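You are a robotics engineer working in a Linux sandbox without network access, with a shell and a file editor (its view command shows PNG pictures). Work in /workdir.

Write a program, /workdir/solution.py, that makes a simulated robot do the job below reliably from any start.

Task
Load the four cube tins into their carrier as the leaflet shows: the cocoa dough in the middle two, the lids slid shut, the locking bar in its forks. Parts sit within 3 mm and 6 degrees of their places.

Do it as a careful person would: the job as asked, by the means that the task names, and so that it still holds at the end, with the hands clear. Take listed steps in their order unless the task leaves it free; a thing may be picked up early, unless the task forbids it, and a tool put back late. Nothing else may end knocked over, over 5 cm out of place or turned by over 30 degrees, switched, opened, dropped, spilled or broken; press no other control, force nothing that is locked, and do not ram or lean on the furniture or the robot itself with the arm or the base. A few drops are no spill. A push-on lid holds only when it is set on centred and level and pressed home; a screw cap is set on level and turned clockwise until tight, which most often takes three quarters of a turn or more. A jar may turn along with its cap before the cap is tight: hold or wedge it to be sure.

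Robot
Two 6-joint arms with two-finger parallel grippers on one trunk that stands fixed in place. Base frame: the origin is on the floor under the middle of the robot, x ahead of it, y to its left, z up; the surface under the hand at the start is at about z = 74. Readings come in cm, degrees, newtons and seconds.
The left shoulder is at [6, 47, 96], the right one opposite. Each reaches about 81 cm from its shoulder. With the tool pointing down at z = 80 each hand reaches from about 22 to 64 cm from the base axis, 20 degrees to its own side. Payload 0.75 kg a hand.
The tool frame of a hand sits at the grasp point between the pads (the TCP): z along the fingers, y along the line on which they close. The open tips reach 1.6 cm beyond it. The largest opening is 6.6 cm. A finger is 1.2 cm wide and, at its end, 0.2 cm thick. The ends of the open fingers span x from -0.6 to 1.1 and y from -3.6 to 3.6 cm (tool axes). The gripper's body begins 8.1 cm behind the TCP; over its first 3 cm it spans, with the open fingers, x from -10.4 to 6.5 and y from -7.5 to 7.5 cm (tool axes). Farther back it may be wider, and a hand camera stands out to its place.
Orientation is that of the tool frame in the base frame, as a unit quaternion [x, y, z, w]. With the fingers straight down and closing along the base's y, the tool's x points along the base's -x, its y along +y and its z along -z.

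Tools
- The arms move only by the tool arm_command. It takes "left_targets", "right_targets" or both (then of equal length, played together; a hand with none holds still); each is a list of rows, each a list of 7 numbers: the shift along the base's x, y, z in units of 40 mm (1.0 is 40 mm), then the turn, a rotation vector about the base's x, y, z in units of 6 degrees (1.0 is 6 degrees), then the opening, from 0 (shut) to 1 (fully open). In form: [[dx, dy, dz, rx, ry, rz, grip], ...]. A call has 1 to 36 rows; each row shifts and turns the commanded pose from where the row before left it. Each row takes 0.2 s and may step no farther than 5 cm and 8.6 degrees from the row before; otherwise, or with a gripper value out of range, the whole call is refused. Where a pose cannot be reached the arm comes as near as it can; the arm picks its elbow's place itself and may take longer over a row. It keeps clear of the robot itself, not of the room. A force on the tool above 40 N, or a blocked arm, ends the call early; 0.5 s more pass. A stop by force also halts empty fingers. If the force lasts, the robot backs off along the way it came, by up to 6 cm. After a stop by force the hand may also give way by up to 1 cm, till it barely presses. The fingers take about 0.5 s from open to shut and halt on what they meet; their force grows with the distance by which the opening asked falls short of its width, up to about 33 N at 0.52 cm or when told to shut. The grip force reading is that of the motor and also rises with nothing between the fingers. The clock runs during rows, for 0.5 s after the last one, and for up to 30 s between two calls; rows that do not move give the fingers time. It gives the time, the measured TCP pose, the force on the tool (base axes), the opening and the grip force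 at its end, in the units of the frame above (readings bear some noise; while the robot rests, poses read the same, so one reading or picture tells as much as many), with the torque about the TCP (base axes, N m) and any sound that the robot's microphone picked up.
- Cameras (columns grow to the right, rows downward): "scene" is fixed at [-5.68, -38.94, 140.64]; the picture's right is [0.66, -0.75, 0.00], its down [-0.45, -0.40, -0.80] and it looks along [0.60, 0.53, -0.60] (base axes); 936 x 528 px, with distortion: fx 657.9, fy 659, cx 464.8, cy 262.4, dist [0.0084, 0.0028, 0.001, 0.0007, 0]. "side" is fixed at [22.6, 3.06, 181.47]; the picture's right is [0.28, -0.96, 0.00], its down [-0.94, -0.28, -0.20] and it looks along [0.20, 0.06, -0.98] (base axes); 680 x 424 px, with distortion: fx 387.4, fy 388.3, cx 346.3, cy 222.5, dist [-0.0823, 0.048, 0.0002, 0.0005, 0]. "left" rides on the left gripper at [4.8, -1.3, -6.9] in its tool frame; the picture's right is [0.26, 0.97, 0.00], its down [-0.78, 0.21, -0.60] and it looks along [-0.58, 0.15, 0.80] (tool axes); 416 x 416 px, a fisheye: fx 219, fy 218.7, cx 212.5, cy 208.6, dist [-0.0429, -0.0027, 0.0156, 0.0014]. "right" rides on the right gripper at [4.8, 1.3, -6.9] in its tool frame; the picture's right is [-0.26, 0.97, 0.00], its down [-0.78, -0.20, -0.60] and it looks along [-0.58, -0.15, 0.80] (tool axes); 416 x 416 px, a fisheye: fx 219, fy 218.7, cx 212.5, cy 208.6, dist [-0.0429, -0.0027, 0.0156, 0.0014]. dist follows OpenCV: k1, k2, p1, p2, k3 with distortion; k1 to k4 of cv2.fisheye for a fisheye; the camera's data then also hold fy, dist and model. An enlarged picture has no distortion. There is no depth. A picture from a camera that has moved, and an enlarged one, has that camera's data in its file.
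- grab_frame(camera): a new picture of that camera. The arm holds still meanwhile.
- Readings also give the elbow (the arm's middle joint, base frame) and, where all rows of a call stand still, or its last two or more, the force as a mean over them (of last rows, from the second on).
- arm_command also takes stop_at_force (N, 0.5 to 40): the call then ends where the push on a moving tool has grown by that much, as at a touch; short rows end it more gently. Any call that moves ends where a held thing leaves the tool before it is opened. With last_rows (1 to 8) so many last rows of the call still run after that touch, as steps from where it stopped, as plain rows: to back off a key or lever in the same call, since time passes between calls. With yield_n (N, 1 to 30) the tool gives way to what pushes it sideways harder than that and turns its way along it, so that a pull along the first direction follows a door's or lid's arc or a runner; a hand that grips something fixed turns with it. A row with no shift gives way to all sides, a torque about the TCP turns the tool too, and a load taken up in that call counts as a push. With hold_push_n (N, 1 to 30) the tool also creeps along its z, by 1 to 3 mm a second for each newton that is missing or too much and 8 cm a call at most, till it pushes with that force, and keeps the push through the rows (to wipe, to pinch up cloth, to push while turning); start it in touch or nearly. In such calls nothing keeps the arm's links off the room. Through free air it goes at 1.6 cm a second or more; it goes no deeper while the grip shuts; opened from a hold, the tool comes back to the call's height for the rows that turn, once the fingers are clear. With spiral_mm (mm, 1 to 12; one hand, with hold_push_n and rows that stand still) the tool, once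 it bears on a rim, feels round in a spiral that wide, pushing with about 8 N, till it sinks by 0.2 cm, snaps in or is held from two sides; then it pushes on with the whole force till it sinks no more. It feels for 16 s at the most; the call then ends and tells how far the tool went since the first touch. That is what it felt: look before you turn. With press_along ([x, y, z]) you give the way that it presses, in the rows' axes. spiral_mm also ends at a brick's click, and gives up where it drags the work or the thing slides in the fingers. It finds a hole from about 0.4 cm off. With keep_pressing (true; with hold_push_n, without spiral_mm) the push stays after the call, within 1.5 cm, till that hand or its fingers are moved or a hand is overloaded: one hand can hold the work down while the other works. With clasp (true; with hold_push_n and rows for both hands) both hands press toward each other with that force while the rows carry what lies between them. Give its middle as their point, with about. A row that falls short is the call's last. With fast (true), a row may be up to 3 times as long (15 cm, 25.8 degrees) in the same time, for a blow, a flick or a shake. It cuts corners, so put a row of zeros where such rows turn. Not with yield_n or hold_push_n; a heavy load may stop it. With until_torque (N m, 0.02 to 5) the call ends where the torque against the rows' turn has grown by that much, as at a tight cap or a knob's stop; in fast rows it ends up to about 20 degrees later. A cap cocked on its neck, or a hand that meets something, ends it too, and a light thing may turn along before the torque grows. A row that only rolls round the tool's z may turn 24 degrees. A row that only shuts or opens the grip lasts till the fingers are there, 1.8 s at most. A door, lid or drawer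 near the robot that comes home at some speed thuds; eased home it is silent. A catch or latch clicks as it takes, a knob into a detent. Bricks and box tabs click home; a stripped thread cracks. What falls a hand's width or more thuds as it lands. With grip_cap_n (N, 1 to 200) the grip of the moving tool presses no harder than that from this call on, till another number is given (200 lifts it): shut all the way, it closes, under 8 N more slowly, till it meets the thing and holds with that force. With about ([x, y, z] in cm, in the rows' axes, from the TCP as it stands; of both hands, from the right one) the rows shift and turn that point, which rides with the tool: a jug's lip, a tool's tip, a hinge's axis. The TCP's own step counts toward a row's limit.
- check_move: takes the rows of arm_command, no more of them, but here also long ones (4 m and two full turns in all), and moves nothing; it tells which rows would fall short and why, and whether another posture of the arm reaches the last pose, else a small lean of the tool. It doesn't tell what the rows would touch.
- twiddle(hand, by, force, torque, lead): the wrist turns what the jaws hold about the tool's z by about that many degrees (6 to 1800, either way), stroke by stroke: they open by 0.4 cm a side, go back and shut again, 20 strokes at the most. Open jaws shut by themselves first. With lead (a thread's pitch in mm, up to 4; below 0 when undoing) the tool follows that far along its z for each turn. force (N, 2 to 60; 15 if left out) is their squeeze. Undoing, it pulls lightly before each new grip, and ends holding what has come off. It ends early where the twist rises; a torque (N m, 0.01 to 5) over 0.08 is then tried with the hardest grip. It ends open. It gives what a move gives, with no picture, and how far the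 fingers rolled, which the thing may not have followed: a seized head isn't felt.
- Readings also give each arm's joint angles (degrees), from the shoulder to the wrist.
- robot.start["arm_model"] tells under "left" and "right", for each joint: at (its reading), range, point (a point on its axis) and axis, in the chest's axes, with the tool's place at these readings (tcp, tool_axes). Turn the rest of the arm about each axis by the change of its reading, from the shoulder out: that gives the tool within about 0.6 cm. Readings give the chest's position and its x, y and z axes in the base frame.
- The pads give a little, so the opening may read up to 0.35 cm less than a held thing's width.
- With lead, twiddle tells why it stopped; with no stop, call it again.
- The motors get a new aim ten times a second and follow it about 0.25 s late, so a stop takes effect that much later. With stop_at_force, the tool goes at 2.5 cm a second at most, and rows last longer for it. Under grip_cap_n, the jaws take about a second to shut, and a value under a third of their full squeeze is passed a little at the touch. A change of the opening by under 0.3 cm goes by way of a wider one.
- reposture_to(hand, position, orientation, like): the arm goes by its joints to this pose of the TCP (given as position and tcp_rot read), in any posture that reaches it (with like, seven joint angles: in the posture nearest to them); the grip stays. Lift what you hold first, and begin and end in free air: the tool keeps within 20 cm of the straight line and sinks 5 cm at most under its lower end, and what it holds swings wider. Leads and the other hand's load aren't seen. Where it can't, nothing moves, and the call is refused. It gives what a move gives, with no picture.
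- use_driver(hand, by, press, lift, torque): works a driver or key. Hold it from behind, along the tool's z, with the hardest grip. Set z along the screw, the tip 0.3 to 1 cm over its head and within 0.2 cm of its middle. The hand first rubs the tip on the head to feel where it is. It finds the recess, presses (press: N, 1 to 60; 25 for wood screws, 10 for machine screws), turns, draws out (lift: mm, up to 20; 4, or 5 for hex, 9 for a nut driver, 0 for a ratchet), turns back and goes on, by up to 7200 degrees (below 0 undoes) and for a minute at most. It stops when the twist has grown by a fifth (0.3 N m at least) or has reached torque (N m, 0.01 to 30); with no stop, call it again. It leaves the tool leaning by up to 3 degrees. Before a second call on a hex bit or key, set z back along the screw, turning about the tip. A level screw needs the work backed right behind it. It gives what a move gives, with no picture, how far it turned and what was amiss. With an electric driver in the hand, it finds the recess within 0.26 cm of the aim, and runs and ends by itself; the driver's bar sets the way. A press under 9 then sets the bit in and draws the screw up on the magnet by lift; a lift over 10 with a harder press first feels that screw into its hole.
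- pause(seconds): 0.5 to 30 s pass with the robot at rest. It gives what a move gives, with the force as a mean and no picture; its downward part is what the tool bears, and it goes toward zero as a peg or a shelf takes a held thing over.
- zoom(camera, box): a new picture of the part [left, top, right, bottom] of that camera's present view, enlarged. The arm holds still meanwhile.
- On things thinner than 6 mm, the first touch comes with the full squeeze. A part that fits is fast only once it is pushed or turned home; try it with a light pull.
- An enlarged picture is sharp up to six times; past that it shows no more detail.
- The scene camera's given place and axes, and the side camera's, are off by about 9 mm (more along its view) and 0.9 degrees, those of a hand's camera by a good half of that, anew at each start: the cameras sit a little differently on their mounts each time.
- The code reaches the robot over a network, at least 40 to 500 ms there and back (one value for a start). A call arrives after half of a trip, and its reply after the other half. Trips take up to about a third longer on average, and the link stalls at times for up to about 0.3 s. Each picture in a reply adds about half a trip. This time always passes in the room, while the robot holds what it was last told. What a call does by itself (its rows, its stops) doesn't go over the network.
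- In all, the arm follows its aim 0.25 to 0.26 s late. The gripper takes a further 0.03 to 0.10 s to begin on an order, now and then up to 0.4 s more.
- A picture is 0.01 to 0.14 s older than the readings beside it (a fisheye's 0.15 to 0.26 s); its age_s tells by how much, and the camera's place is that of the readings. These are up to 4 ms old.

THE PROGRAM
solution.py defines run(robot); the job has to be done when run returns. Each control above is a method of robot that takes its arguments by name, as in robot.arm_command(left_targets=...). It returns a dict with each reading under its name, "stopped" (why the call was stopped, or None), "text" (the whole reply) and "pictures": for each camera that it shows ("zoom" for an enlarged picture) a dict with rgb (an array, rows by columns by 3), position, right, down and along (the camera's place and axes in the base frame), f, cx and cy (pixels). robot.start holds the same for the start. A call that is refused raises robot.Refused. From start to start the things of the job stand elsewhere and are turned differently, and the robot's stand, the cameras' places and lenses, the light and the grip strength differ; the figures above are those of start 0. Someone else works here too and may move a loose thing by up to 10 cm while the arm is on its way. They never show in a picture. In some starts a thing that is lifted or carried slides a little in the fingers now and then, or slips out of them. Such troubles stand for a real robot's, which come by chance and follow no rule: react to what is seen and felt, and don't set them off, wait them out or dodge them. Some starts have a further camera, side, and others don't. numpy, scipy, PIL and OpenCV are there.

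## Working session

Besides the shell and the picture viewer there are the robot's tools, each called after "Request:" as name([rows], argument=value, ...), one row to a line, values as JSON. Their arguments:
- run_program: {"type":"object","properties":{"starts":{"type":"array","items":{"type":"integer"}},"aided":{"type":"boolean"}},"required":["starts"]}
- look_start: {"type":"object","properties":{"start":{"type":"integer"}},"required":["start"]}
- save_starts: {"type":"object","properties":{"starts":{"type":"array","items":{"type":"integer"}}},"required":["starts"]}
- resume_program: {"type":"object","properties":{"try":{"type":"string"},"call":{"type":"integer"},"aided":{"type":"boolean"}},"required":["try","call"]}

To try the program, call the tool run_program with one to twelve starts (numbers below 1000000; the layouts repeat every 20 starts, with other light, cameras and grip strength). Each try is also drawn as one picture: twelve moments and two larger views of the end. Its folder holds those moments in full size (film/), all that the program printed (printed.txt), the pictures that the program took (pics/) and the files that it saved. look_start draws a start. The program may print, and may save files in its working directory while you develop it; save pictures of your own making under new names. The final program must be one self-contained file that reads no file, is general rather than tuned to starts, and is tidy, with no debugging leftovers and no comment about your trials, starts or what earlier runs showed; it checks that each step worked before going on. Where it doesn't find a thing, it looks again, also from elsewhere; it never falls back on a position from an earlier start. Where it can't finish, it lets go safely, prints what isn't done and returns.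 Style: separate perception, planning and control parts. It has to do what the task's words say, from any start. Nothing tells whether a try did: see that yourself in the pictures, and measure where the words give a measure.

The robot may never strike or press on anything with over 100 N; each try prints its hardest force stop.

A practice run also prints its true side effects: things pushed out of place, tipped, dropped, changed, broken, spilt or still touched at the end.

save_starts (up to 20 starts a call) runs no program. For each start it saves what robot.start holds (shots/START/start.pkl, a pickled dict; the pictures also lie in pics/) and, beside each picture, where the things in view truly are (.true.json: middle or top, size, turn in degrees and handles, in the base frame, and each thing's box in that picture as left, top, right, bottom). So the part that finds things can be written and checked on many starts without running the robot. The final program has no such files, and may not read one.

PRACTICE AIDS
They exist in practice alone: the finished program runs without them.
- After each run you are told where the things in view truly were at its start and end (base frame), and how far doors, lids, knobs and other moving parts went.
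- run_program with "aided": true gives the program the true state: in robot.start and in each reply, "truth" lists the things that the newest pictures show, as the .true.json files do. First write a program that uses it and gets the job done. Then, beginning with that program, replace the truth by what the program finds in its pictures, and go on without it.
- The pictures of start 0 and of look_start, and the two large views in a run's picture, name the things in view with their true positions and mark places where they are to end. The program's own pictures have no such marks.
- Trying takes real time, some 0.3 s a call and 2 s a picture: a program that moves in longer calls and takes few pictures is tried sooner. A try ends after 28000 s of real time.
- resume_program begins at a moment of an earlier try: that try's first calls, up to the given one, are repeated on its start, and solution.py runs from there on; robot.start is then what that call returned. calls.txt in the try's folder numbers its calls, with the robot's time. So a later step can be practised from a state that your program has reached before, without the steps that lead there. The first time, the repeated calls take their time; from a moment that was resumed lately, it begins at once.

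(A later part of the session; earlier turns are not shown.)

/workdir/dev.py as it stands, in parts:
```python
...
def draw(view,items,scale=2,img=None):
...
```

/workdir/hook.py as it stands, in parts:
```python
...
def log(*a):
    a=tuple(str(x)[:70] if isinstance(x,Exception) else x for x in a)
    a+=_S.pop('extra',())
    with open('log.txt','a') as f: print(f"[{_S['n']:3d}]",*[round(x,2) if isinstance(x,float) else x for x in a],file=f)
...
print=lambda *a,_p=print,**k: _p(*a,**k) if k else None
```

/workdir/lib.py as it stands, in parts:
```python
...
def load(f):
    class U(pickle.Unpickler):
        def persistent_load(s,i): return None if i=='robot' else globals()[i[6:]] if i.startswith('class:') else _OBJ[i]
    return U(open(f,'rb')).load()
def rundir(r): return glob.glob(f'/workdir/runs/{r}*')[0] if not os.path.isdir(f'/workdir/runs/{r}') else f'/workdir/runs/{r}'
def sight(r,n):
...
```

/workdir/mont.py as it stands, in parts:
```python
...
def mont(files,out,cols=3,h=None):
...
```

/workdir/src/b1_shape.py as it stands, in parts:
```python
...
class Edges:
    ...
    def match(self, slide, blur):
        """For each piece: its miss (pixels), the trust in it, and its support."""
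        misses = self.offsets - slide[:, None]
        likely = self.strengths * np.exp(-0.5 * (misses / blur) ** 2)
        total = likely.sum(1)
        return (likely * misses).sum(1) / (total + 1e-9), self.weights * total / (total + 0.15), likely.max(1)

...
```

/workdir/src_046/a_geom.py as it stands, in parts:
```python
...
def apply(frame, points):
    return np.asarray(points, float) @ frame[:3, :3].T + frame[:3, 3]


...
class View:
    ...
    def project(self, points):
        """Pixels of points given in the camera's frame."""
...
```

```bash
cd /workdir && cat src/b3_sight.py && ls runs | cut -c1-3 | sort | uniq -c | tail -15 && for p in 043 044 045 047 048 049; do ./dr $p 1 | grep ' T '; done
```

```text
# ----------------------------------------------------------------------------
# Finding parts in a picture
# ----------------------------------------------------------------------------

Fix = namedtuple("Fix", "kind frame error support shown")
Spread = namedtuple("Spread", "x y yaw lean height", defaults=[0.5, 0.5, 3.0, 0.7, 0.3])
SURE = 0.55


def camera_mount(view, reading, width):
    """The hand camera's true pose in the tool frame, from the outlines of the fingers."""
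    tips = Shape([finger_solid(side, 2.0) + [0, side * width / 2, 0] for side in (1, -1)], 0.4,
                 lambda middles: middles[:, 2] > -1.2, rounded=True)
    shadow = copy.copy(view)
    dark = np.clip(view.rgb.max(2, keepdims=True), 45, 70).repeat(3, 2).astype(np.float32)
    shadow.tones = np.log(cv2.GaussianBlur(dark, (0, 0), 0.7))
    spread = [0.35, 0.35, 0.8, 0.4, 0.4, 0.4]

    def place(values):
        return nudge(values) @ inverse(view.frame) @ reading

    rough = [fit(tips, [(shadow, place, ())], spread, 40, [*shift, 0, 0, 0], 2.0)[0]
             for shift in box([-0.6, 0, 0.6], [-0.6, 0, 0.6], np.linspace(-3.2, 3.2, 9))]
    values, support = surest(fit(tips, [(view, place, ())], spread, 4, start) for start in rough)
    return inverse(place(values)), support


def slipped(hold, values):
    """A part's pose in the tool frame, shifted and turned about the point where it is pinched."""
    return pose(PINCH) @ nudge(values) @ pose(-PINCH) @ hold


class Sight:
    """A hand camera's picture, with the hand's reading, the reading's likely error, and what blocks the view."""

    CELL = 0.15

    def __init__(self, view, hand):
        self.view, self.mount, self.motors, self.reading = view, hand.mount, hand.motors, hand.reading
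        self.error, self.tied = hand.usual_error, False
        self.screens = [(shape, inverse(self.mount) @ frame) for shape, frame in hand.fingers()]

    @property
    def tool(self):
        return offset(self.reading, self.error)

    def camera(self, error=None):
        return offset(self.reading, self.error if error is None else error) @ self.mount

    def tie(self, fix, frame):
        """Correct the hand's pose so that a part that was found comes to lie at the frame."""
        self.error = difference(frame @ inverse(fix.frame) @ offset(self.reading, fix.error), self.reading)
        self.tied = True

    def locate(self, kind, guess, spread=Spread(), others=(), wide=True):
        """Fit a part that stands near the guess; the hand's height and lean are corrected along with it."""
        def state(values):
            return (nudged(guess, kind.middle, [values[0], values[1], 0, 0, 0, values[2]]),
                    self.error + [0, 0, values[3], values[4], values[5], 0])

        def place(values):
            frame, error = state(values)
            return inverse(self.camera(error)) @ frame

        yaw = 0.01 if kind in ROLLS and lean_of(guess) < 45 else spread.yaw
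        spreads = [spread.x, spread.y, yaw, spread.height, spread.lean, spread.lean]
        looks = [(self.view, place, self.screens + self.nearby(others))]
        values, support = search(kind.shape, looks, spreads) if wide else fit(kind.shape, looks, spreads, 6)
        return Fix(kind, *state(values), support * self.tint_match(kind, place(values), looks[0][2]),
                   self.share_shown(kind, place(values), looks[0][2]))

    def grasped(self, kind, hold, others=()):
        """Where a part lies in the tool frame, the support for that, and whether it has slid from the given hold.

        A bar is seen edge-on and a roll in a tin only in part, so it takes more to believe that they have slid.
        """
        def place(values):
            return inverse(self.mount) @ slipped(hold, values)

        looks = [(self.view, place, self.screens[:2] + self.nearby(others))]
        still = fit(kind.shape, looks, [0.15, 0.1, 0.15] + ([0.1] * 3 if kind in ROLLS else [0.7, 1.0, 0.7]), 6)
        slid = surest(fit(kind.shape, looks, [0.5, 0.15, 0.5, 2, 25, 2], 14, [0, 0, 0.2, 0, swing, 0])
                      for swing in range(-30, 31, 10))
        vague = kind is BAR or (kind in ROLLS and self.share_shown(kind, place(still[0]), looks[0][2]) < 0.72)
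        has_slid = slid[1] > still[1] + (0.33 if vague else 0.09)
        in_camera = place(slid[0] if has_slid else still[0])
        return self.mount @ in_camera, max(still[1], slid[1]) * self.tint_match(kind, in_camera, looks[0][2]), has_slid

    def share_shown(self, kind, in_camera, screens):
        points = apply(in_camera, kind.shape.middles[kind.shape.visible(inverse(in_camera)[:3, 3])[0]])
        return (self.view.shows(self.view.project(points)) & ~screened(points, screens)).mean()

    def uncovered(self, screens):
        """A mask of the picture without the outlines of the posed shapes."""
        clear = np.ones((self.view.height, self.view.width), np.float32)
        for shape, frame in screens:
            for solid in shape.solids:
                cv2.fillConvexPoly(clear, cv2.convexHull(self.view.project(apply(frame, solid)).astype(np.int32)), 0)
        return cv2.erode(clear, np.ones((5, 5)))

    def bareness(self, points, parts):
        """For a grid of points on the table: 3 wood, 2 something else, 1 behind one of the parts, 0 not shown."""
        pixels = self.view.project(apply(inverse(self.camera()), points))
        shown = self.view.shows(pixels) & (self.view.sample(self.uncovered(self.screens), pixels) > 0.5)
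        tones = self.view.sample(self.view.tones, pixels)
        shown &= (tones.max(2) > np.log(115)) & (pixels[..., 1] < 0.6 * self.view.height)
        red = tones[..., 0] - tones[..., 1]
        wood = (red > np.percentile(red[shown], 60) - 0.07) & (np.abs(self.view.sample(self.view.yellow, pixels)) < 0.12)
        behind = self.view.sample(cv2.erode(self.uncovered(self.nearby(parts)), np.ones((7, 7))), pixels) < 0.5
        return shown * np.where(behind, 1, 2 + wood)

    def stain(self, kind, points, parts):
        """For a grid of points: 1 where the kind's tint shows though none of the parts is there, -1 where it does not."""
        pixels = self.view.project(apply(inverse(self.camera()), points))
        shown = self.view.shows(pixels) * self.view.sample(self.uncovered(self.screens), pixels)
        vacant = self.view.sample(self.uncovered(self.nearby(part for part in parts if part.kind.tint)), pixels)
        tinted = kind.tint * self.view.sample(self.view.yellow, pixels) > 0.12
        return shown * vacant * np.where(tinted, 1.0, -1.0)

    def has_spiral(self, frame):
        """Whether the picture shows the ridges of a roll's top round the frame's origin."""
        disc = np.array([rot_z(angle) @ [radius, 0, 0] for angle in range(0, 360, 20) for radius in np.linspace(0.2, 1.1, 10)])
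        pixels = self.view.project(apply(inverse(self.camera()) @ frame, disc))
        greys = np.log(self.view.sample(self.view.rgb, pixels[None])[0].mean(1) + 10)
        plane = disc + [0, 0, 1]
        return np.median(np.abs(greys - plane @ np.linalg.lstsq(plane, greys, rcond=None)[0])) > 0.045

    def roughness(self, frame, others):
        """How strong the picture's edges are on a square round the frame's origin; 0 if that is not in plain view."""
        in_camera, steps = inverse(self.camera()) @ frame, np.linspace(-1.9, 1.9, 13)
        points = apply(in_camera, box(steps, steps, [0]))
        pixels = self.view.project(points)
        shown = self.view.shows(pixels) & ~screened(points, self.screens + self.nearby(others))
        if shown.mean() < 0.95 or unit(in_camera[:3, 3]) @ in_camera[:3, 2] > -0.35:
            return 0.0
        greys = self.view.sample(self.view.tones, pixels.reshape(13, 13, 2)).mean(2)
        return np.percentile(np.abs(ndimage.laplace(greys))[1:-1, 1:-1], 92)

    def nearby(self, parts):
        return [(part.kind.shape, inverse(self.camera()) @ part.frame) for part in parts]

    def tint_match(self, kind, in_camera, screens):
        """1 where the picture has the part's tint, falling to 0 where it has another."""
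        corners = kind.shape.middles
        points = apply(in_camera, 0.7 * corners + 0.3 * corners.mean(0))
        pixels = self.view.project(points)
        shown = self.view.shows(pixels) & ~screened(points, screens)
        if not kind.tint or not shown.any():
            return 1.0
        yellow = self.view.sample(self.view.yellow, pixels[None, shown])[0]
        glare = self.view.sample(self.view.rgb, pixels[None, shown])[0, :, 1] > 240
        return float(np.clip(2 * ((kind.tint * yellow > 0.09) | (glare & (kind.tint * yellow > 0))).mean(), 0, 1))

    def find(self, kind, centre, radius, yaw=0.0, swing=180.0, most=5, lean=0.7, others=()):
        """The parts of a kind that stand within the radius of a point, the surest first."""
        fixes, spread = [], Spread(0.5 + lean / 3, 0.5 + lean / 3, 3.0, lean)
        for guess in self._spots(kind, centre, radius, yaw, min(swing, kind.period / 2), most, others):
            turns = [turn for turn in kind.turns if abs(wrap(yaw_of(guess) + turn - yaw)) <= swing + 1]
            fixes.append(max((self.locate(kind, guess @ pose(rotation=rot_z(turn)), spread, others, lean > 1)
                              for turn in turns), key=lambda fix: fix.support))
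        return sorted(fixes, key=lambda fix: -fix.support)

    def _plan_view(self, kind, centre, cells, others):
        """The picture as from above at the level of the kind's outline: edge bearings, what shows, and tint."""
        steps = self.CELL * np.arange(-cells, cells + 1)
        grid = np.stack(np.meshgrid(steps, steps, [kind.level], indexing="ij"), -1)[:, :, 0] + centre
        pixels = self.view.project(apply(inverse(self.camera()), grid))
        taller = [part for part in others if part.frame[2, 3] + part.kind.level > centre[2] + kind.level]
        shown = self.view.shows(pixels) * self.view.sample(self.uncovered(self.screens + self.nearby(taller)), pixels)
        dx, dy = np.gradient(self.view.sample(self.view.tones, pixels), axis=(0, 1))
        power = (dx * dx + dy * dy).sum(2) + EDGE_CONTRAST ** 2
        tinted = np.clip(kind.tint * self.view.sample(self.view.yellow, pixels) / 0.08 - 1, -1, 1)
        layers = np.dstack([(dy * dy - dx * dx).sum(2) / power, -2 * (dx * dy).sum(2) / power, np.ones_like(power), tinted])
        return cv2.GaussianBlur((layers * shown[..., None]).astype(np.float32), (0, 0), 1.0)

    def _spots(self, kind, centre, radius, yaw, swing, most, others):
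        """Poses at which the plan view looks like the kind's outline."""
        reach, size = int(radius / self.CELL), int(kind.radius / self.CELL) + 2
        plan = self._plan_view(kind, centre, reach + size, others)
        count = int(np.radians(swing) * kind.radius / 0.45 + 0.9)
        yaws = yaw + swing * np.arange(-count, count + 1) / max(count, 1)
        scores = []
        for angle in yaws:
            cells = np.rint(kind.outline @ rot_z(angle)[:2, :2].T / self.CELL).astype(np.int32) + size
            doubled = 2 * (kind.bearings + np.radians(angle))
            stencil = np.zeros((2 * size + 1, 2 * size + 1, 4), np.float32)
            marks = np.stack([np.cos(doubled), np.sin(doubled), np.full(len(cells), -0.2), np.zeros(len(cells))], 1)
            np.add.at(stencil, tuple(cells.T), marks / len(cells))
            inside = cv2.fillConvexPoly(np.zeros(stencil.shape[:2], np.float32), cv2.convexHull(cells[:, ::-1].copy()), 1)
            stencil[..., 3] = 0.15 * abs(kind.tint) * inside / inside.sum()
            scores.append(cv2.matchTemplate(plan, stencil, cv2.TM_CCORR))
        score, turn = np.max(scores, 0), yaws[np.argmax(scores, 0)]
        peaks = np.argwhere((score == ndimage.maximum_filter(score, 21)) & (score > (0.25 if kind.tint else 0.05)))
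        peaks = sorted(map(tuple, peaks), key=lambda cell: -score[cell])[:most]
        return [pose(centre + self.CELL * np.array([i - reach, j - reach, 0]), rot_z(turn[i, j])) for i, j in peaks]


def gauge(part, spread, sights, others, quick=False):
    """Fit a part to pictures whose cameras' places are known; gives its pose and the support for it."""
    def frame_of(values):
        return nudged(part.frame, part.kind.middle, values)

    looks = [(sight.view, lambda values, back=inverse(sight.camera()): back @ frame_of(values),
              sight.screens + sight.nearby(others)) for sight in sights]
    shape = part.kind.shape
    values, support = fit(shape, looks, spread, 14, finest=1.5) if quick else search(shape, looks, spread)
    return frame_of(values), support * sights[0].tint_match(part.kind, looks[0][1](values), looks[0][2])


def runs_through(frame, parts):
    """Whether a bar in that pose would pierce one of the parts."""
    axis = apply(frame, BAR.middle + np.linspace(*BAR_ENDS, 60))
    return (axis[:, 2] < ground(axis, parts, 0.0) - 3.0).any()


def make_out(guess, points, sights, others):
    """The pose of a part that lies as guessed or any way up at one of the points, and the support for it."""
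    def evidence(result):
        frame, support = result
        if kind in ROLLS and kind.pitch_of(frame) == 90 and sights[-1].has_spiral(pose(apply(frame, kind.middle) + kind.middle)):
            support *= 0.7
        if kind is BAR and runs_through(frame, [other for other in others if other.sound]):
            support = 0.0
        edges = [Edges(sight.view, kind.shape, inverse(sight.camera()) @ frame, 3, sight.screens + sight.nearby(others))
                 for sight in sights]
        return max(0.0, support - 0.2) * sum(found.evidence() for found in edges)

    def ranked(starts):
        return sorted((gauge(Part(kind, start), spread, sights, others, True) for start in starts), key=evidence)

    def openness(frame):
        """A tin's mouth shows inner edges, its other faces are blank, and a face that is not seen may be either."""
        seen = [sight.roughness(frame @ pose([0, 0, TIN_HEIGHT]), others) for sight in sights]
        return max(seen) or 0.2, evidence((frame, 1))

    kind = guess.kind
    if kind is BAR:
        turns = [rot_z(yaw_of(guess.frame)) @ rot_x(rise) @ rot_y(pitch) for pitch in kind.lies for rise in (-9, 0, 9)]
        spread = np.array([0.8, 1.5, 0.5, 5, 0.5, 4])
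    else:
        turns = [rot_z(turn) @ rot_y(pitch) for pitch, period in kind.lies.items() for turn in range(0, period, 30)]
        spread = np.array([1.2, 1.2, 0.4, 12, 12, 15])
    rough = ranked(kind.resting(point, height, turn) for point in points for turn in turns
                   for height in {TABLE_Z + TRAY_FLOOR, *(ground(point[None], others, margin)[0] for margin in (0, 2.5))})
    if kind is BAR:
        rough = ranked(frame @ pose([0, along, 0]) for frame, _ in rough[-3:] for along in range(-20, 21, 2))
    rivals = [guess] + [Part(kind, frame) for frame, _ in rough[-8:]]
    frame, support = max((gauge(rival, 0.4 * spread, sights, others) for rival in rivals), key=evidence)
    if kind is TIN:
        frame = max((frame @ pose(kind.middle, turn) @ pose(-kind.middle)
                     for turn in (*map(rot_y, range(0, 360, 90)), rot_x(90), rot_x(-90))), key=openness)
        frame = min((frame @ pose(rotation=rot_z(spin)) for spin in range(0, 360, 90)), key=lambda frame: frame[2, 0])
    if kind in ROLLS:
        ends = [frame, frame @ pose([0, 0, ROLL_HEIGHT], rot_x(180))]
        sight, end = max(itertools.product(sights, (0, 1)),
                         key=lambda view: unit(apply(inverse(ends[view[1]]), view[0].camera()[:3, 3]) - 2 * kind.middle)[2])
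        frame = ends[end if sight.has_spiral(ends[end] @ pose([0, 0, ROLL_HEIGHT])) else 1 - end]
    return frame, support
      4 034
      4 035
      1 036
      1 037
      8 038
      4 039
      1 040
      6 041
      1 042
      1 043
      1 044
     12 045
      6 046
     12 048
     12 049
34/0: C 1,20 (8,21) T 1,5,-4 | -2,-16>11,-20,0 m 2,5 (10,1) C 7,6 (10,1)
34/2: C -47,17 (-42,16) T 7,-3,-1 | 36,-17>43,-5,-2 m -8,14 (-12,19) | 5,-10>9,-6,0 m 3,10 (-1,10) C 16,10 (-1,10)
45/1: C 34,34 (39,32) T 14,2,0 | -29,-26>-19,-19,-2 m 19,14 (30,11) | -14,-9>-15,-1,-1 m 6,12 (10,10) C 13,10 (10,10)
45/2: C -32,64 (-42,58) T -3,9,0 | 23,-52>48,-40,-1 m None (9,30) C -34,81 (-1,30) T 3,8,-4 | 25,-66>57,-55,-2 m 5,25 (71,-27) | -4,-18>2,-15,-1 m 69,-36 (72,-37) | -47,27>-41,45,4 m 119,-28 (41,-19) C 59,-25 (61,-28) T 30,-7,2 | -47,22>-46,25,1 m 18,-12 (20,-9) | -12,9>-14,12,-2 m 0,0 (10,-10) C 12,-1 (10,10)
46/3: C 21,0 (20,1) T 14,3,5 | -16,1>-11,4,-4 m 11,6 (20,1) C 21,2 (20,0) T 15,-3,3 | -17,-2>-18,12,-2 m 3,16 (10,10) | -2,-11>-1,-7,1 m 1,9 (10,10) C 2,12 (-10,10)
49/2: C -28,9 (-31,6) T 9,3,-10 | 21,-10>21,-10,0 m -13,3 (-11,9) C -13,5 (-11,9)
52/3: C 9,24 (-1,20) T 7,-9,11 | -8,-19>-4,-18,-1 m 8,9 (-1,10) C 9,11 (-1,10) T 26,-8,49
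53/0: C 21,-3 (21,-8) T 1,22,0 | -16,4>-13,14,-2 m -16,7 (10,1) | 10,-6>39,-23,11 m 24,-8 (31,-7) | -16,7>-16,5,-9 m 2,-3 (21,-8) C 23,-5 (21,-8) T -2,11,1 | -18,6>-12,7,0 m 1,-3 (21,-8) C 20,-6 (21,-8)
54/0: C -18,13 (-22,18) T -2,17,82 | 13,-12>13,-7,-64 m -27,16 (-22,18) | 18,-13>24,-14,0 m -34,18 (-22,18) | 22,-15>14,-7,-17 m -36,18 (-22,18) C -22,15 (-22,18) T -3,14,-4 | 16,-14>16,-19,-3 m -24,-1 (1,-10) | 17,-1>13,-7,1 m -5,-8 (11,-9) C 7,-9 (11,-9)
54/2: C -32,-2 (-40,-4) T 3,16,-1 | 26,0>28,0,0 m -8,-8 (-10,-1) C -54,20 (-10,-1) T -5,10,0 | 41,-20>40,-16,-2 m 26,-22 (32,-17) | -17,17>-22,17,3 m 72,-16 (21,-8) | -49,16>-42,21,-3 m None (0,0) C 31,-44 (43,-36) T -11,11,4 | -22,37>-16,26,-3 m 23,-21 (42,-16) | -15,16>-22,8,1 m 8,-17 (21,-8) | -5,13>-7,7,1 m 1,-10 (11,-9) C 15,-11 (11,-9)
54/3: C -32,-18 (-28,-23) T 2,1,4 | 27,12>34,-6,-3 m -19,-17 (-8,-21) | 14,11>22,-6,2 m -9,-20 (2,-20) | 8,13>15,3,-1 m -9,-16 (12,-19) C 12,-17 (12,-19) T -2,4,0 | -8,15>-10,8,-3 m -93,27 (11,-9) | 64,-25>79,-41,11 m None (53,-35) C 31,-21 (33,-27) T 7,4,1 | -23,19>-21,16,-1 m 27,-11 (31,-7) | -18,9>-16,10,2 m 14,-2 (20,2) C 3,7 (-1,10)
55/2: C -17,8 (-19,12) T 7,-7,-1 | 14,-5>20,-8,-3 m -4,-4 (0,0) C -3,0 (0,0)
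56/0: C -10,33 (0,30) T -14,-4,1 | 8,-26>31,-19,1 m 3,18 (10,20) | -2,-13>9,-15,-1 m 19,5 (30,10) | -13,-4>-15,9,2 m 5,13 (10,10) C 11,11 (10,10)
56/1: C 2,21 (0,20) T 23,-10,9 | -2,-17>13,-15,0 m 3,9 (10,0) C 18,6 (10,0)
59/1: C -19,31 (-20,20) T 1,14,63 | 15,-25>19,-23,-60 m -23,28 (-20,20) | 16,-19>24,-16,11 m -25,28 (-10,20) | 17,-20>27,-16,-6 m -26,27 (-10,20) C -11,20 (-10,20) T 7,1,13 | 9,-16>24,-18,-1 m 5,11 (10,10) C 4,14 (10,10)
62/2: C -30,-1 (-30,-4) T 0,-3,-3 | 24,-3>23,-13,-2 m -13,-9 (-18,-13) | 10,5>8,-4,1 m -1,-11 (-9,-11) C 1,-8 (-9,-11)
63/0: C -9,-18 (-9,-30) T 25,-13,1 | 8,14>0,17,2 m -10,-15 (1,-20) | 7,10>6,6,1 m None (11,-20) C 7,-13 (11,-20)
65/1: C 10,24 (9,21) T -4,6,6 | -9,-18>-3,-19,0 m 22,0 (30,2) | -16,1>-14,13,-4 m 20,1 (19,11) | -14,0>-14,5,0 m 16,3 (9,11) C -1,1 (9,11)
65/2: C -37,20 (-32,28) T 0,13,13 | 28,-17>30,-15,-1 m -12,16 (-1,10) | 8,-12>12,-9,-1 m 3,11 (9,21) C -39,51 (9,21) T 11,16,8 | 29,-43>50,-25,-5 m None (70,-6) C 55,-21 (70,-6) T -2,-12,11 | -43,19>-45,22,-1 m 27,0 (40,2) | -19,1>-14,8,0 m 9,6 (20,1) C 12,4 (9,11)
65/3: C -20,12 (-31,18) T 9,24,21 | 16,-10>31,-9,-3 m 11,6 (9,11) C 13,8 (9,11)
66/3: C -7,19 (-2,20) T -1,18,6 | 4,-15>13,-10,-3 m -5,13 (-1,10) C 1,12 (9,11)
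67/0: C -49,33 (-41,28) T 7,12,-7 | 37,-29>51,-34,0 m -45,17 (0,0) | 30,-14>30,-24,0 m -19,-4 (31,-18) | 13,2>15,-9,0 m 10,-13 (42,-28) C 41,-22 (42,-28) T -11,7,1 | -32,19>-26,29,-4 m 26,-11 (41,-8) | -18,8>-13,14,1 m 16,-5 (40,-8) | -11,4>0,4,-1 m 18,-2 (31,-8) C 26,-7 (31,-8) T 7,0,12 | -20,7>-20,18,-7 m 9,2 (40,2) C 29,-6 (40,2) T 22,21,7 | -23,6>-9,13,1 m 23,-1 (41,-8) | -16,2>-18,10,-3 m 10,3 (30,2) C 26,-7 (30,1) T 23,-5,9 | -20,6>-17,18,-2 m 5,7 (30,2) C 23,1 (30,2)
67/1: C -19,-4 (-9,-11) T 13,1,-2 | 15,2>29,-18,-3 m 7,-24 (11,-19) C 5,-25 (11,-19) T 26,-12,2 | -3,20>-14,19,-3 m 14,-23 (22,-29) | -9,16>-9,12,-1 m 5,-13 (11,-9) | -3,10>-6,8,-2 m 1,-7 (11,-9) C -2,-1 (0,0)
67/3: C -46,1 (-40,-2) T 11,-11,-2 | 37,-3>41,-14,0 m -20,-12 (-9,-10) | 14,8>17,-3,-3 m -4,-15 (11,-20) | 3,11>7,8,1 m 7,-10 (20,-9) C 15,-9 (21,-9)
68/1: C -52,57 (-21,19) T -2,15,-4 | 40,-47>59,-39,-5 m None (30,-9) C 25,-11 (30,-9) T -14,12,12 | -20,10>-20,15,-3 m 24,-10 (31,-19) | -16,8>-14,9,1 m 19,-5 (20,-9) | -13,4>-16,10,-3 m 5,3 (10,0) C -3,1 (10,0)
68/2: C 52,-23 (51,-18) T 14,-6,14 | -41,20>-28,12,0 m 29,-15 (41,-18) | -20,12>-24,12,-4 m 15,-7 (20,-9) | -10,6>-19,11,1 m -12,3 (0,0) C -14,11 (-21,19)
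68/3: C -31,8 (-30,9) T -8,0,9 | 24,-7>30,-11,-1 m -12,3 (0,10) C 6,0 (0,0)
70/3: C 69,-27 (60,-30) T -5,8,75 | -55,21>-64,24,-68 m 54,-21 (60,-20) | -38,15>-41,15,7 m 31,-11 (30,-10) | -21,8>-17,10,-10 m 21,-7 (20,-10) C 22,-5 (20,-10) T 8,10,3 | -17,4>-15,13,-2 m 7,5 (10,10) C 9,13 (10,10)
```

```bash
cd /workdir && cat t68.py v.py lib.py; for p in 045 048 049; do ./fin $p; done | sed 's/| seen.*| roll/| roll/'; grep -n "TIN_PLAY\|SEAT_SPREADS" src/b2_parts.py
```

```text
import re,glob,sys,numpy as np
np.set_printoptions(precision=2,suppress=True)
R={}
for d in sorted(sum((glob.glob(f'runs/{p}*') for p in sys.argv[1:]),[])):
    slot=0
    for l in open(d+'/log.txt'):
        m=re.search(r'== \w+ (\d+) t',l)
        if m: slot=int(m[1])%4
        m=re.match(r'\[ *(\d+)\] CONFIRM (.*?) \[(.*?)\] true \[(.*?)\]',l)
        if m: R.setdefault(m[2],[]).append([int(d.split('start')[-1]),int(m[1]),slot,*map(float,m[3].split()[:2]),*map(float,m[4].split()[:2])])
for k,v in R.items():
    v=np.array(v); e=v[:,3:5]-v[:,5:7]-([.1,0] if k=='lid' else 0); print(k,len(v),'err mean',e.mean(0),'sd',e.std(0),'true mean',v[:,5:7].mean(0),'sd',v[:,5:7].std(0))
    for s in range(4):
        m=v[:,2]==s
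        if m.any(): print('  slot',s,m.sum(),e[m].mean(0),e[m].std(0),'true',np.median(v[m,5:7],0))
    for r,x in zip(v,e):
        if np.hypot(*x)>.17 or np.hypot(*r[3:5])>.19: print('    ',r[:3].astype(int),r[3:5],r[5:7])
"""v.py run n... : overlays of load and nearest parts as the program would fit them"""
from lib import *
r=sys.argv[1]; ims=[]; SC=float(os.environ.get('SC',1.5)); CROP=eval(os.environ.get('CROP','(0,0,416,300)'))
for n in map(int,sys.argv[2:]):
    if not os.path.exists(f'{rundir(r)}/s/{n:03d}.pkl'): continue
    S,h=sight(r,n); items=[]; f=f'{rundir(r)}/s/{n:03d}.fit'
    if os.path.exists(f):
        for k,T in load(f): items.append((k.shape,T,(0,255,0) if not items else (0,200,255)))
    elif h.load:
        hold,sup,_=S.grasped(h.load.kind,h.hold); items.append((h.load.kind.shape,inverse(h.mount)@hold))
    if os.environ.get('RAW'): items=[]
    g=float(os.environ.get('G',.7)); S.view.rgb=(255*(S.view.rgb/255)**g).astype(np.uint8)
    a,b,c,d=(int(x*SC) for x in CROP); im=draw(S.view,items,SC)[b:d,a:c].copy(); cv2.putText(im,str(n),(3,16),0,.55,(255,0,255),2); ims.append(im)
mont(ims,'pics/a.png',int(os.environ.get('C',3)))
from dev import *
import time,sys
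for f in sorted(glob.glob('/workdir/src/*.py')):
    if 'c_arm0' not in f: exec(compile(open(f).read(),f,'exec'))
np.set_printoptions(precision=2,floatmode='fixed',sign=' ')
KINDS={'tin carrier':CARRIER,'cube tin':TIN,'sliding lid':LID,'frozen plain dough roll':PLAIN,'frozen cocoa dough roll':COCOA,'locking bar':BAR}
fr=lambda t: pose([*t['centre'][:2],t['foot_top_z'][0]],rot_z(t['yaw']+90))
_K={k.name:k for k in (CARRIER,TIN,LID,PLAIN,COCOA,BAR)}
_OBJ={**{n:k for n,k in _K.items()},**{n+'.shape':k.shape for n,k in _K.items()},'F1':FINGERS[1],'F-1':FINGERS[-1]}
def load(f):
    class U(pickle.Unpickler):
        def persistent_load(s,i): return None if i=='robot' else globals()[i[6:]] if i.startswith('class:') else _OBJ[i]
    return U(open(f,'rb')).load()
def rundir(r): return glob.glob(f'/workdir/runs/{r}*')[0] if not os.path.isdir(f'/workdir/runs/{r}') else f'/workdir/runs/{r}'
def sight(r,n):
    d=load(f'{rundir(r)}/s/{n:03d}.pkl'); d['pic']['rgb']=np.array(Image.open(f'{rundir(r)}/s/{n:03d}.png'))
    h=Hand.__new__(Hand); h.__dict__.update(d['hand']); h.world=W=World(); W.carrier,W.loaded,W.loose=d['parts']
    if W.carrier: W.carrier.local=pose(W.carrier.local[:3,3],rot_z(yaw_of(W.carrier.local)))
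    st=start(0); h.kinematics=d.get('kin') or Kinematics(st['arm_model'][h.side],pose(st['chest position'],np.array(st['chest axes']).T))
    if 'motors' not in d['hand']: h.motors,h.offsets=d['hand']['joints'],np.zeros(6)
    S=Sight(View(d['pic']),h); S.reading=d['hand'].get('reading',S.reading)
    h.look=lambda *a,**k: S; h.truth=d['truth']
    return S,h
def survey(f):
    r,ns,errs,C=pickle.load(open(f if '/' in f else f'/workdir/sv/{f}.pkl','rb')); SH=[sight(r,n) for n in ns]; W=SH[4][1].world
    W.carrier=W.carrier or Part(CARRIER,None); W.carrier.put(C)
    for (s,h),e in zip(SH,errs): s.error=e
    T={(t['name'],*t['centre']):t for s,h in SH for t in h.truth or [] if t['name'] in KINDS}
    return W,[s for s,h in SH],list(T.values())
Part.sound=True
Part.trusted=False
045_start33 lid dx -0.13 -0.19 -0.10 -0.20 | roll 0.03 0.04 0.19 0.03 | tin 0.21 bar 0.15
045_start35 lid dx -0.11 -0.11 -0.17 -0.10 | roll 0.10 0.10 0.14 0.14 | tin 0.14 bar 0.11
045_start36 lid dx -0.20 -0.10 -0.13 -0.10 | roll 0.07 0.14 0.10 0.10 | tin 0.18 bar 0.17
045_start37 lid dx -0.10 -0.09 -0.10 -0.10 | roll 0.00 0.12 0.07 0.24 | tin 0.14 bar 0.19
045_start38 lid dx -0.09 -0.10 -0.17 -0.09 | roll 0.14 0.10 0.10 0.22 | tin 0.20 bar 0.09
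045_start39 lid dx -0.18 -0.15 -0.10 -0.07 | roll 0.13 0.14 0.14 0.10 | tin 0.22 bar 0.03
045_start40 lid dx -0.17 -0.11 -0.13 -0.10 | roll 0.10 0.10 0.15 0.14 | tin 0.15 bar 0.10
045_start47 lid dx -0.17 -0.13 -0.13 -0.10 | roll 0.24 0.08 0.03 0.03 | tin 0.16 bar 0.08
045_start48 lid dx -0.10 -0.10 -0.18 -0.10 | roll 0.17 0.14 0.13 0.10 | tin 0.20 bar 0.16
045_start50 lid dx -0.10 -0.10 -0.13 -0.10 | roll 0.00 0.10 0.03 0.10 | tin 0.22 bar 0.12
048_start34 lid dx -0.11 -0.10 -0.09 -0.10 | roll 0.12 0.10 0.10 0.10 | tin 0.15 bar 0.13
048_start45 lid dx -0.09 -0.09 -0.16 -0.09 | roll 0.10 0.14 0.07 0.00 | tin 0.16 bar 0.14
048_start46 lid dx -0.20 -0.19 -0.10 -0.08 | roll 0.07 0.78 0.71 0.20 | tin 1.40 bar 0.10
048_start49 lid dx -0.10 -0.19 -0.20 -0.10 | roll 0.00 0.10 0.22 0.14 | tin 0.17 bar 0.11
048_start51 lid dx -0.14 -0.10 -0.10 -0.10 | roll 0.09 0.00 0.03 0.08 | tin 0.14 bar 0.07
048_start52 lid dx -0.20 -0.09 -0.17 -0.11 | roll 0.12 0.00 0.10 0.14 | tin 0.21 bar 0.08
048_start53 lid dx -0.10 -0.20 -0.10 -0.10 | roll 0.22 0.10 0.10 0.14 | tin 0.21 bar 0.03
048_start54 lid dx -0.10 -0.10 -0.13 -0.09 | roll 0.14 0.12 0.19 0.00 | tin 0.18 bar 0.13
048_start55 lid dx -0.10 -0.10 -0.11 -0.11 | roll 0.10 0.20 0.14 0.10 | tin 0.14 bar 0.09
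048_start56 lid dx -0.10 -0.10 -0.13 -0.13 | roll 0.14 0.20 0.05 0.03 | tin 0.14 bar 0.09
048_start57 lid dx -0.20 -0.13 -0.13 -0.09 | roll 0.21 0.03 0.13 0.14 | tin 0.15 bar 0.11
048_start58 lid dx -0.10 -0.10 -0.13 -0.10 | roll 0.10 0.20 0.03 0.00 | tin 0.15 bar 0.09
049_start46 lid dx -0.09 -0.09 -0.10 -0.16 | roll 0.10 0.05 0.10 0.03 | tin 0.15 bar 0.15
049_start59 lid dx -0.10 -0.10 -0.13 -0.10 | roll 0.10 0.22 0.03 0.10 | tin 0.14 bar 0.12
049_start60 lid dx -0.10 -0.10 -0.20 -0.11 | roll 0.09 0.10 0.07 0.00 | tin 0.16 bar 0.08
049_start61 lid dx -0.10 -0.13 -0.20 -0.10 | roll 0.14 0.18 0.17 0.11 | tin 0.13 bar 0.16
049_start62 lid dx -0.10 -0.13 -0.13 -0.09 | roll 0.14 0.19 0.10 0.14 | tin 0.15 bar 0.12
049_start63 lid dx -0.10 -0.10 -0.20 -0.10 | roll 0.14 0.10 0.10 0.00 | tin 0.17 bar 0.10
049_start64 lid dx -0.09 -0.20 -0.21 -0.10 | roll 0.10 0.10 0.19 0.22 | tin 0.14 bar 0.10
049_start65 lid dx -0.10 -0.09 -0.13 -0.10 | roll 0.00 0.13 0.11 0.14 | tin 0.14 bar 0.11
049_start66 lid dx -0.16 -0.10 -0.13 -0.11 | roll 0.14 0.09 0.11 0.17 | tin 0.12 bar 0.02
049_start67 lid dx -0.13 -0.13 -0.13 -0.13 | roll 0.27 0.07 0.03 0.14 | tin 0.13 bar 0.08
049_start68 lid dx -0.13 -0.10 -0.10 -0.10 | roll 0.11 0.13 0.14 0.07 | tin 0.13 bar 0.08
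049_start70 lid dx -0.20 -0.10 -0.17 -0.13 | roll 0.13 0.07 0.07 0.12 | tin 0.21 bar 0.12
125:SEAT_SPREADS = {TIN: [0.4, 0.4, 0.6, 4, 4, 2], LID: [0.6, 0.2, 0.3, 2, 3, 2], BAR: [0.3, 0.3, 0.8, 2.5, 3, 1],
127:TIN_PLAY = [0.1, 0.1, 0.02, 0.1, 0.1, 1.0]
```

```bash
cd /workdir && cat src/b1_shape.py; grep -n "roll\|ROLL" src/b2_parts.py
```

```text
# ============================================================================
# Perception: shapes made of convex solids, and their fit to a picture's edges
# ============================================================================

def box(xs, ys, zs):
    return np.array(list(itertools.product(xs, ys, zs)), float)


def square_ring(profile, centre=(0, 0)):
    """Four mitred walls; profile lists (half width, height) round the wall's section."""
    wall = np.array([[half, side * half, z] for half, z in profile for side in (-1, 1)])
    return [wall @ rot_z(90 * k).T + [*centre, 0] for k in range(4)]


def mirrored(*solids):
    return [np.asarray(solid, float) * [1, side, 1] for solid in solids for side in (1, -1)]


class Shape:
    """A union of convex solids, with its edges cut into short pieces.

    worth weighs the pieces by their places. Of a rounded shape only the outline is looked for.
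    """

    def __init__(self, solids, piece=0.8, worth=lambda middles: np.ones(len(middles)), rounded=False):
        hulls = [ConvexHull(solid) for solid in solids]
        planes = [np.unique(hull.equations.round(6), axis=0) for hull in hulls]
        self.planes = np.vstack(planes)
        self.starts = np.cumsum([0] + [len(p) for p in planes[:-1]])
        self.solids, self.corners = solids, np.vstack(solids)
        self.bounds = np.array([(np.min(solid, 0), np.max(solid, 0)) for solid in solids])
        pieces = [p for hull in hulls for p in self._pieces(hull, piece)]
        middles, halves, faces = (np.array(column) for column in zip(*pieces))
        around = np.radians(np.arange(5, 360, 10))[None, :, None]
        ring = np.cos(around) * faces[:, None, 0] + np.sin(around) * np.cross(unit(halves), faces[:, 0])[:, None]
        buried = (self.distance(middles[:, None] + 0.01 * ring) < 0).mean(1)
        smooth = (faces[:, 0] * faces[:, 1]).sum(1) > 0.93
        real = np.where(smooth, buried < 0.55, (np.abs(buried - 0.5) > 0.05) & (buried < 0.9))
        real &= np.isin(np.arange(len(real)), np.unique(middles.round(2), axis=0, return_index=True)[1])
        real &= worth(middles) > 0
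        self.middles, self.halves, self.faces, self.smooth = middles[real], halves[real], faces[real], smooth[real]
        self.worth = worth(self.middles)
        self.smooth |= rounded

    @staticmethod
    def _pieces(hull, piece):
        for i, neighbours in enumerate(hull.neighbors):
            for k, j in enumerate(neighbours):
                normals = hull.equations[[i, j], :3]
                a, b = hull.points[np.delete(hull.simplices[i], k)]
                length = np.linalg.norm(b - a)
                if j < i or normals[0] @ normals[1] > 0.9999 or length < 0.35:
                    continue
                count = max(1, round(length / piece))
                for share in (np.arange(count) + 0.5) / count:
                    yield a + share * (b - a), (b - a) / count / 2, normals

    def distance(self, points):
        """Rough signed distance of points from the shape."""
        heights = points @ self.planes[:, :3].T + self.planes[:, 3]
        return np.maximum.reduceat(heights, self.starts, axis=-1).min(-1)

    def hides(self, points, eye, margin=-0.004):
        """Which points the shape hides from the eye."""
        near = points @ self.planes[:, :3].T + self.planes[:, 3] - margin
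        far = self.planes[:, :3] @ eye + self.planes[:, 3] - margin
        crossing = near / np.where(np.abs(near - far) < 1e-9, 1e-9, near - far)
        enter = np.where(near > 0, np.where(far > 0, 2.0, crossing), 0.0)
        leave = np.where((near <= 0) & (far > 0), crossing, 1.0)
        return (np.maximum.reduceat(enter, self.starts, axis=1) < np.minimum.reduceat(leave, self.starts, axis=1)).any(1)

    def visible(self, eye):
        """Which edge pieces show from the eye, and which are outlines."""
        facing = np.einsum("nkd,nd->nk", self.faces, eye - self.middles) > 0
        outline = facing[:, 0] != facing[:, 1]
        shown = np.where(self.smooth, outline, facing.any(1))
        shown[shown] = ~self.hides(self.middles[shown], eye)
        return shown, outline

    def joined(self, other, frame):
        """This shape with another one fixed to it."""
        whole, turn = copy.copy(self), frame[:3, :3].T
        added = dict(planes=other.planes @ inverse(frame), starts=other.starts + len(self.planes),
                     middles=apply(frame, other.middles), halves=other.halves @ turn, faces=other.faces @ turn,
                     smooth=other.smooth, worth=other.worth)
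        for name, values in added.items():
            setattr(whole, name, np.concatenate([getattr(self, name), values]))
        return whole


def screened(points, screens):
    """Which points of the camera's frame lie behind any of the posed shapes."""
    hidden = np.zeros(len(points), bool)
    for shape, frame in screens:
        back = inverse(frame)
        hidden |= shape.hides(apply(back, points), back[:3, 3], margin=0.02)
    return hidden


class Edges:
    """The picture's edges near the edge pieces of a shape, as posed in the camera's frame."""

    PEAKS = 6

    def __init__(self, view, shape, in_camera, reach, screens=()):
        self.view = view
        shown, outline = shape.visible(inverse(in_camera)[:3, 3])
        points = apply(in_camera, shape.middles)
        shown[shown] = ~screened(points[shown], screens)
        centres = view.project(points)
        halves = view.project(apply(in_camera, shape.middles + shape.halves)) - centres
        shown &= view.shows(centres) & (points[:, 2] > 1) & (np.linalg.norm(halves, axis=1) > 0.8)
        self.index = np.flatnonzero(shown)
        self.points, self.outline = shape.middles[shown], outline[shown]
        self.centres, halves = centres[shown], halves[shown]
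        self.normals = unit(halves[:, ::-1] * [1, -1])
        self.weights = np.minimum(np.linalg.norm(halves, axis=1) / 4, 1) * np.where(self.outline, 1.0, 0.6) * shape.worth[shown]
        self.offsets = np.zeros((len(self.points), self.PEAKS))
        self.strengths = np.zeros_like(self.offsets)
        if len(self.points):
            self._find_peaks(halves, int(np.ceil(reach)) + 2)

    def _find_peaks(self, halves, reach):
        across = np.arange(-reach, reach + 1.0)
        along = np.linspace(-0.8, 0.8, 7)
        spots = (self.centres[:, None, None] + across[None, :, None, None] * self.normals[:, None, None]
                 + along[None, None, :, None] * halves[:, None, None])
        strips = self.view.sample(self.view.tones, spots.reshape(len(spots), -1, 2)).reshape(*spots.shape[:3], 3)
        slopes = (strips[:, 2:] - strips[:, :-2]) / 2
        response = np.linalg.norm(slopes.mean(2), axis=-1)
        low, middle, high = response[:, :-2], response[:, 1:-1], response[:, 2:]
        peaks = np.where((middle >= low) & (middle > high), middle, 0)
        places = across[2:-2] + np.clip(0.5 * (low - high) / np.minimum(low - 2 * middle + high, -1e-9), -0.5, 0.5)
        nearby = ndimage.maximum_filter1d(middle, 7, axis=1)
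        peaks = peaks ** 2 / (peaks ** 2 + EDGE_CONTRAST ** 2) * peaks / (nearby + 1e-9)
        best = np.argsort(-peaks * np.exp(-(places / reach) ** 2), axis=1)[:, :self.PEAKS]
        self.offsets = np.take_along_axis(places, best, 1)
        self.strengths = np.take_along_axis(peaks, best, 1)

    def slide(self, in_camera, points=None):
        """How far (pixels) each piece has moved across itself at another pose."""
        pixels = self.view.project(apply(in_camera, self.points if points is None else points))
        return ((pixels - self.centres) * self.normals).sum(1)

    def match(self, slide, blur):
        """For each piece: its miss (pixels), the trust in it, and its support."""
        misses = self.offsets - slide[:, None]
        likely = self.strengths * np.exp(-0.5 * (misses / blur) ** 2)
        total = likely.sum(1)
        return (likely * misses).sum(1) / (total + 1e-9), self.weights * total / (total + 0.15), likely.max(1)

    def evidence(self):
        """The length of the picture's edges that the pieces explain, beyond what chance would; neighbours share it."""
        borne = self.match(np.zeros(len(self.points)), 1.5)[2]
        crowd = np.exp(-((self.centres[:, None] - self.centres) ** 2).sum(2) / 18).sum(1)
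        return ((borne - 0.35) * self.weights / crowd).sum()

    def support(self, in_camera, blur):
        return (self.match(self.slide(in_camera), blur)[2] * self.weights).sum() / (self.weights.sum() + 2)


EDGE_CONTRAST = 0.035


def nudge(values):
    return pose(values[:3], rotvec(values[3:]))


def nudged(frame, about, values):
    """The frame, shifted along and turned about level axes of its own heading through one of its points."""
    level = pose(apply(frame, about), rot_z(yaw_of(frame)))
    return level @ nudge(values) @ inverse(level) @ frame


def fit(shape, looks, spread, reach, start=None, finest=1.0):
    """Adjust some values till the shape lies on the edges of one or more pictures.

    Each look is (view, place, screens): place turns the values into the shape's pose in that camera's frame, and
    screens may hide it. spread is the expected size of each value, reach the first search width (pixels).
    Gives the values and the share of the edges that the pictures bear out.
    """
    spread = np.asarray(spread, float)
    values = np.zeros(len(spread)) if start is None else np.array(start, float)
    steps = 0.01 * np.eye(len(values))
    blur = max(reach / 2, finest)
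    while True:
        found = [(Edges(view, shape, place(values), 2.5 * blur, screens), place) for view, place, screens in looks]
        if min(len(edges.points) for edges, _ in found) < 6:
            return values, 0.0
        slopes = [np.stack([edges.slide(place(values + step)) / 0.01 for step in steps], 1) for edges, place in found]
        change = np.zeros(len(values))
        for _ in range(6):
            stiffness, pull = np.diag(2 / spread ** 2), -2 * (values + change) / spread ** 2
            for (edges, _), slope in zip(found, slopes):
                miss, trust, _ = edges.match(slope @ change, blur)
                weighted = slope.T * trust / blur ** 2
                stiffness, pull = stiffness + weighted @ slope, pull + weighted @ miss
            change += np.linalg.solve(stiffness, pull)
        values = values + change
        if blur <= finest:
            return values, float(np.mean([edges.support(place(values), 1.2 * finest) for edges, place in found]))
        blur = max(blur * 0.6, finest)


def search(shape, looks, spread, draws=1500, rivals=4):
    """Like fit, but from anywhere within the spread: the best of many drawn values are refined."""
    spread = np.asarray(spread, float)
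    rest = np.zeros(len(spread))
    found = []
    for view, place, screens in looks:
        edges = Edges(view, shape, place(rest), 3, screens)
        if len(edges.points) < 6:
            return rest, 0.0
        slopes = np.stack([edges.slide(place(step)) / 0.01 for step in 0.01 * np.diag(spread)], 1)
        reach = int(np.clip(2.2 * np.median(np.linalg.norm(slopes, axis=1)), 6, 45))
        found.append((Edges(view, shape, place(rest), reach, screens), slopes, reach))
    chance = np.random.default_rng(0)
    best = rest[None]
    for width in (1.0, 0.4, 0.15):
        drawn = best[np.arange(draws) % len(best)] + width * chance.normal(size=(draws, len(rest)))
        score = -0.004 * (drawn ** 2).sum(1)
        for edges, slopes, reach in found:
            misses = edges.offsets[:, None] - np.arange(-2 * reach, 2 * reach + 1)[None, :, None]
            table = (edges.strengths[:, None] * np.exp(-0.5 * (misses / max(1.5, width * reach / 8)) ** 2)).max(2)
            slides = np.clip(np.rint(slopes @ drawn.T).astype(int) + 2 * reach, 0, 4 * reach)
            score += edges.weights @ np.take_along_axis(table, slides, 1) / edges.weights.sum() / len(found)
        ranked = drawn[np.argsort(-score)[:300]]
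        best = ranked[distinct(ranked @ found[0][1].T, 2.5, 30)]
    starts = [rest, *(best[:rivals] * spread)]
    sharp = max((fit(shape, looks, spread, 5, start) for start in starts),
                key=lambda result: result[1] - 0.003 * ((result[0] / spread) ** 2).sum())
    broad = fit(shape, looks, spread, 7, sharp[0])
    return broad if broad[1] > sharp[1] - 0.03 else sharp


def surest(results):
    """Of pairs of a finding and its support, the one with the most support."""
    return max(results, key=lambda result: result[1])


def distinct(rows, gap, most):
    """Indices of the first rows that differ from one another by more than the gap."""
    kept = [0]
    for i, row in enumerate(rows):
        if len(kept) < most and ((rows[kept] - row) ** 2).mean(1).min() > gap ** 2:
            kept.append(i)
    return kept
27:ROLL_RADIUS = 1.85
28:ROLL_HEIGHT = 4.0
29:ROLL_SEAT = pose([0, 0, 0.3])
70:def roll_solids():
72:    profile = (1.68, 0), (1.83, 0.7), (1.83, 3.1), (1.77, 3.7), (1.57, ROLL_HEIGHT)
119:PLAIN = Kind("plain roll", Shape(roll_solids(), 0.6, rounded=True), ROLL_HEIGHT, 1, 1, lies={0: 30, 90: 180, 180: 30})
120:COCOA = Kind("cocoa roll", PLAIN.shape, ROLL_HEIGHT, -1, 1, lies=PLAIN.lies)
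124:ROLLS = (PLAIN, COCOA, COCOA, PLAIN)
126:                **dict.fromkeys(ROLLS, [0.45, 0.45, 0.03, 0.1, 0.1, 0.01])}
```

```bash
cd /workdir && export OMP_NUM_THREADS=1 OPENBLAS_NUM_THREADS=1 && python3 t68.py 045 048 049 | awk '/roll/{p=1} /^lid/{p=0} p' | grep -v '^     ' ; python3 - <<'E'
import re,glob,numpy as np
for d in sorted(glob.glob('runs/04[589]*')):
    for l in open(d+'/log.txt'):
        m=re.match(r'\[ *(\d+)\] (CONFIRM \w+ roll|  drag) \[(.*?)\] true \[(.*?)\]',l)
        if m:
            a=np.array(m[3].split()[:2],float); b=np.array(m[4].split()[:2],float)
            if np.hypot(*(a-b))>(.2 if 'CONF' in m[2] else .3): print(d,m[1],m[2],a,b)
E
```

```text
plain roll 108 err mean [-0.    0.01] sd [0.05 0.05] true mean [ 0.03 -0.02] sd [0.2  0.17]
  slot 0 57 [-0.03  0.02] [0.05 0.06] true [0.1 0. ]
  slot 3 51 [ 0.02 -0.  ] [0.05 0.04] true [-0.01 -0.01]
cocoa roll 101 err mean [-0.02  0.01] sd [0.1  0.09] true mean [-0.02  0.06] sd [0.2  0.13]
  slot 1 47 [-0.04  0.03] [0.08 0.08] true [0.   0.09]
  slot 2 54 [-0.01 -0.  ] [0.12 0.1 ] true [-0.06  0.08]
runs/045_start37 418 CONFIRM cocoa roll [-0.09 -0.14] [0.1  0.01]
runs/045_start38 285 CONFIRM cocoa roll [-0.09 -0.03] [0.09 0.11]
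runs/045_start39 404   drag [0.2  0.08] [-0.11  0.19]
runs/045_start39 426   drag [ 0.18 -0.02] [-0.4   0.08]
runs/045_start39 432   drag [ 0.11 -0.02] [-0.4   0.08]
runs/045_start39 434   drag [ 0.09 -0.01] [-0.4   0.08]
runs/045_start39 436   drag [ 0.07 -0.01] [-0.4   0.08]
runs/045_start47 371   drag [-0.06 -0.17] [ 0.22 -0.29]
runs/048_start45 375 CONFIRM cocoa roll [-0.34  0.81] [-0.01  0.3 ]
runs/048_start45 413   drag [0.05 0.25] [ 0.71 -0.27]
runs/048_start45 439   drag [ 1.19 -0.28] [ 0.41 -0.19]
runs/048_start54 415 CONFIRM cocoa roll [-0.54  0.2 ] [-0.1  -0.01]
runs/048_start54 448   drag [ 0.72 -0.16] [ 0.21 -0.08]
runs/048_start54 616   drag [-0.93  0.27] [ 0.11 -0.09]
runs/049_start65 496 CONFIRM cocoa roll [-0.39  0.51] [0.09 0.21]
runs/049_start65 526 CONFIRM cocoa roll [ 0.55 -0.21] [ 0.7  -0.06]
runs/049_start67 302   drag [-0.45  0.17] [0. 0.]
runs/049_start67 309   drag [-0.19 -0.04] [ 0.31 -0.18]
runs/049_start67 313   drag [ 0.1  -0.13] [ 0.42 -0.28]
runs/049_start67 387   drag [0.09 0.02] [0.4  0.02]
runs/049_start68 303 CONFIRM cocoa roll [-0.52  0.57] [-0.21  0.19]
```

```bash
cd /workdir && export OMP_NUM_THREADS=1 OPENBLAS_NUM_THREADS=1 && cat > t77.py <<'E'
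from lib import *
ims=[]
for r,n in [('045_start37',418),('045_start38',285),('048_start45',375),('048_start54',415),('049_start65',496),('049_start68',303)]:
    S,h=sight(r,n); items=[(k.shape,T,(0,255,0)) for k,T in load(f'{rundir(r)}/s/{n:03d}.fit')]
    S.view.rgb=(255*(S.view.rgb/255)**.7).astype(np.uint8)
    c=S.view.project(apply(items[0][1],np.array([[0,0,3.]])))[0]; SC=2.2
    a,b=int((c[0]-75)*SC),max(0,int((c[1]-75)*SC)); w=int(150*SC)
    for it in (items,[]):
        im=draw(S.view,it,SC)[b:b+w,a:a+w].copy(); cv2.putText(im,str(n),(3,16),0,.55,(255,0,255),2); ims.append(im)
mont(ims,'pics/a.png',4)
E
python3 t77.py
```

```text
(no output)
```

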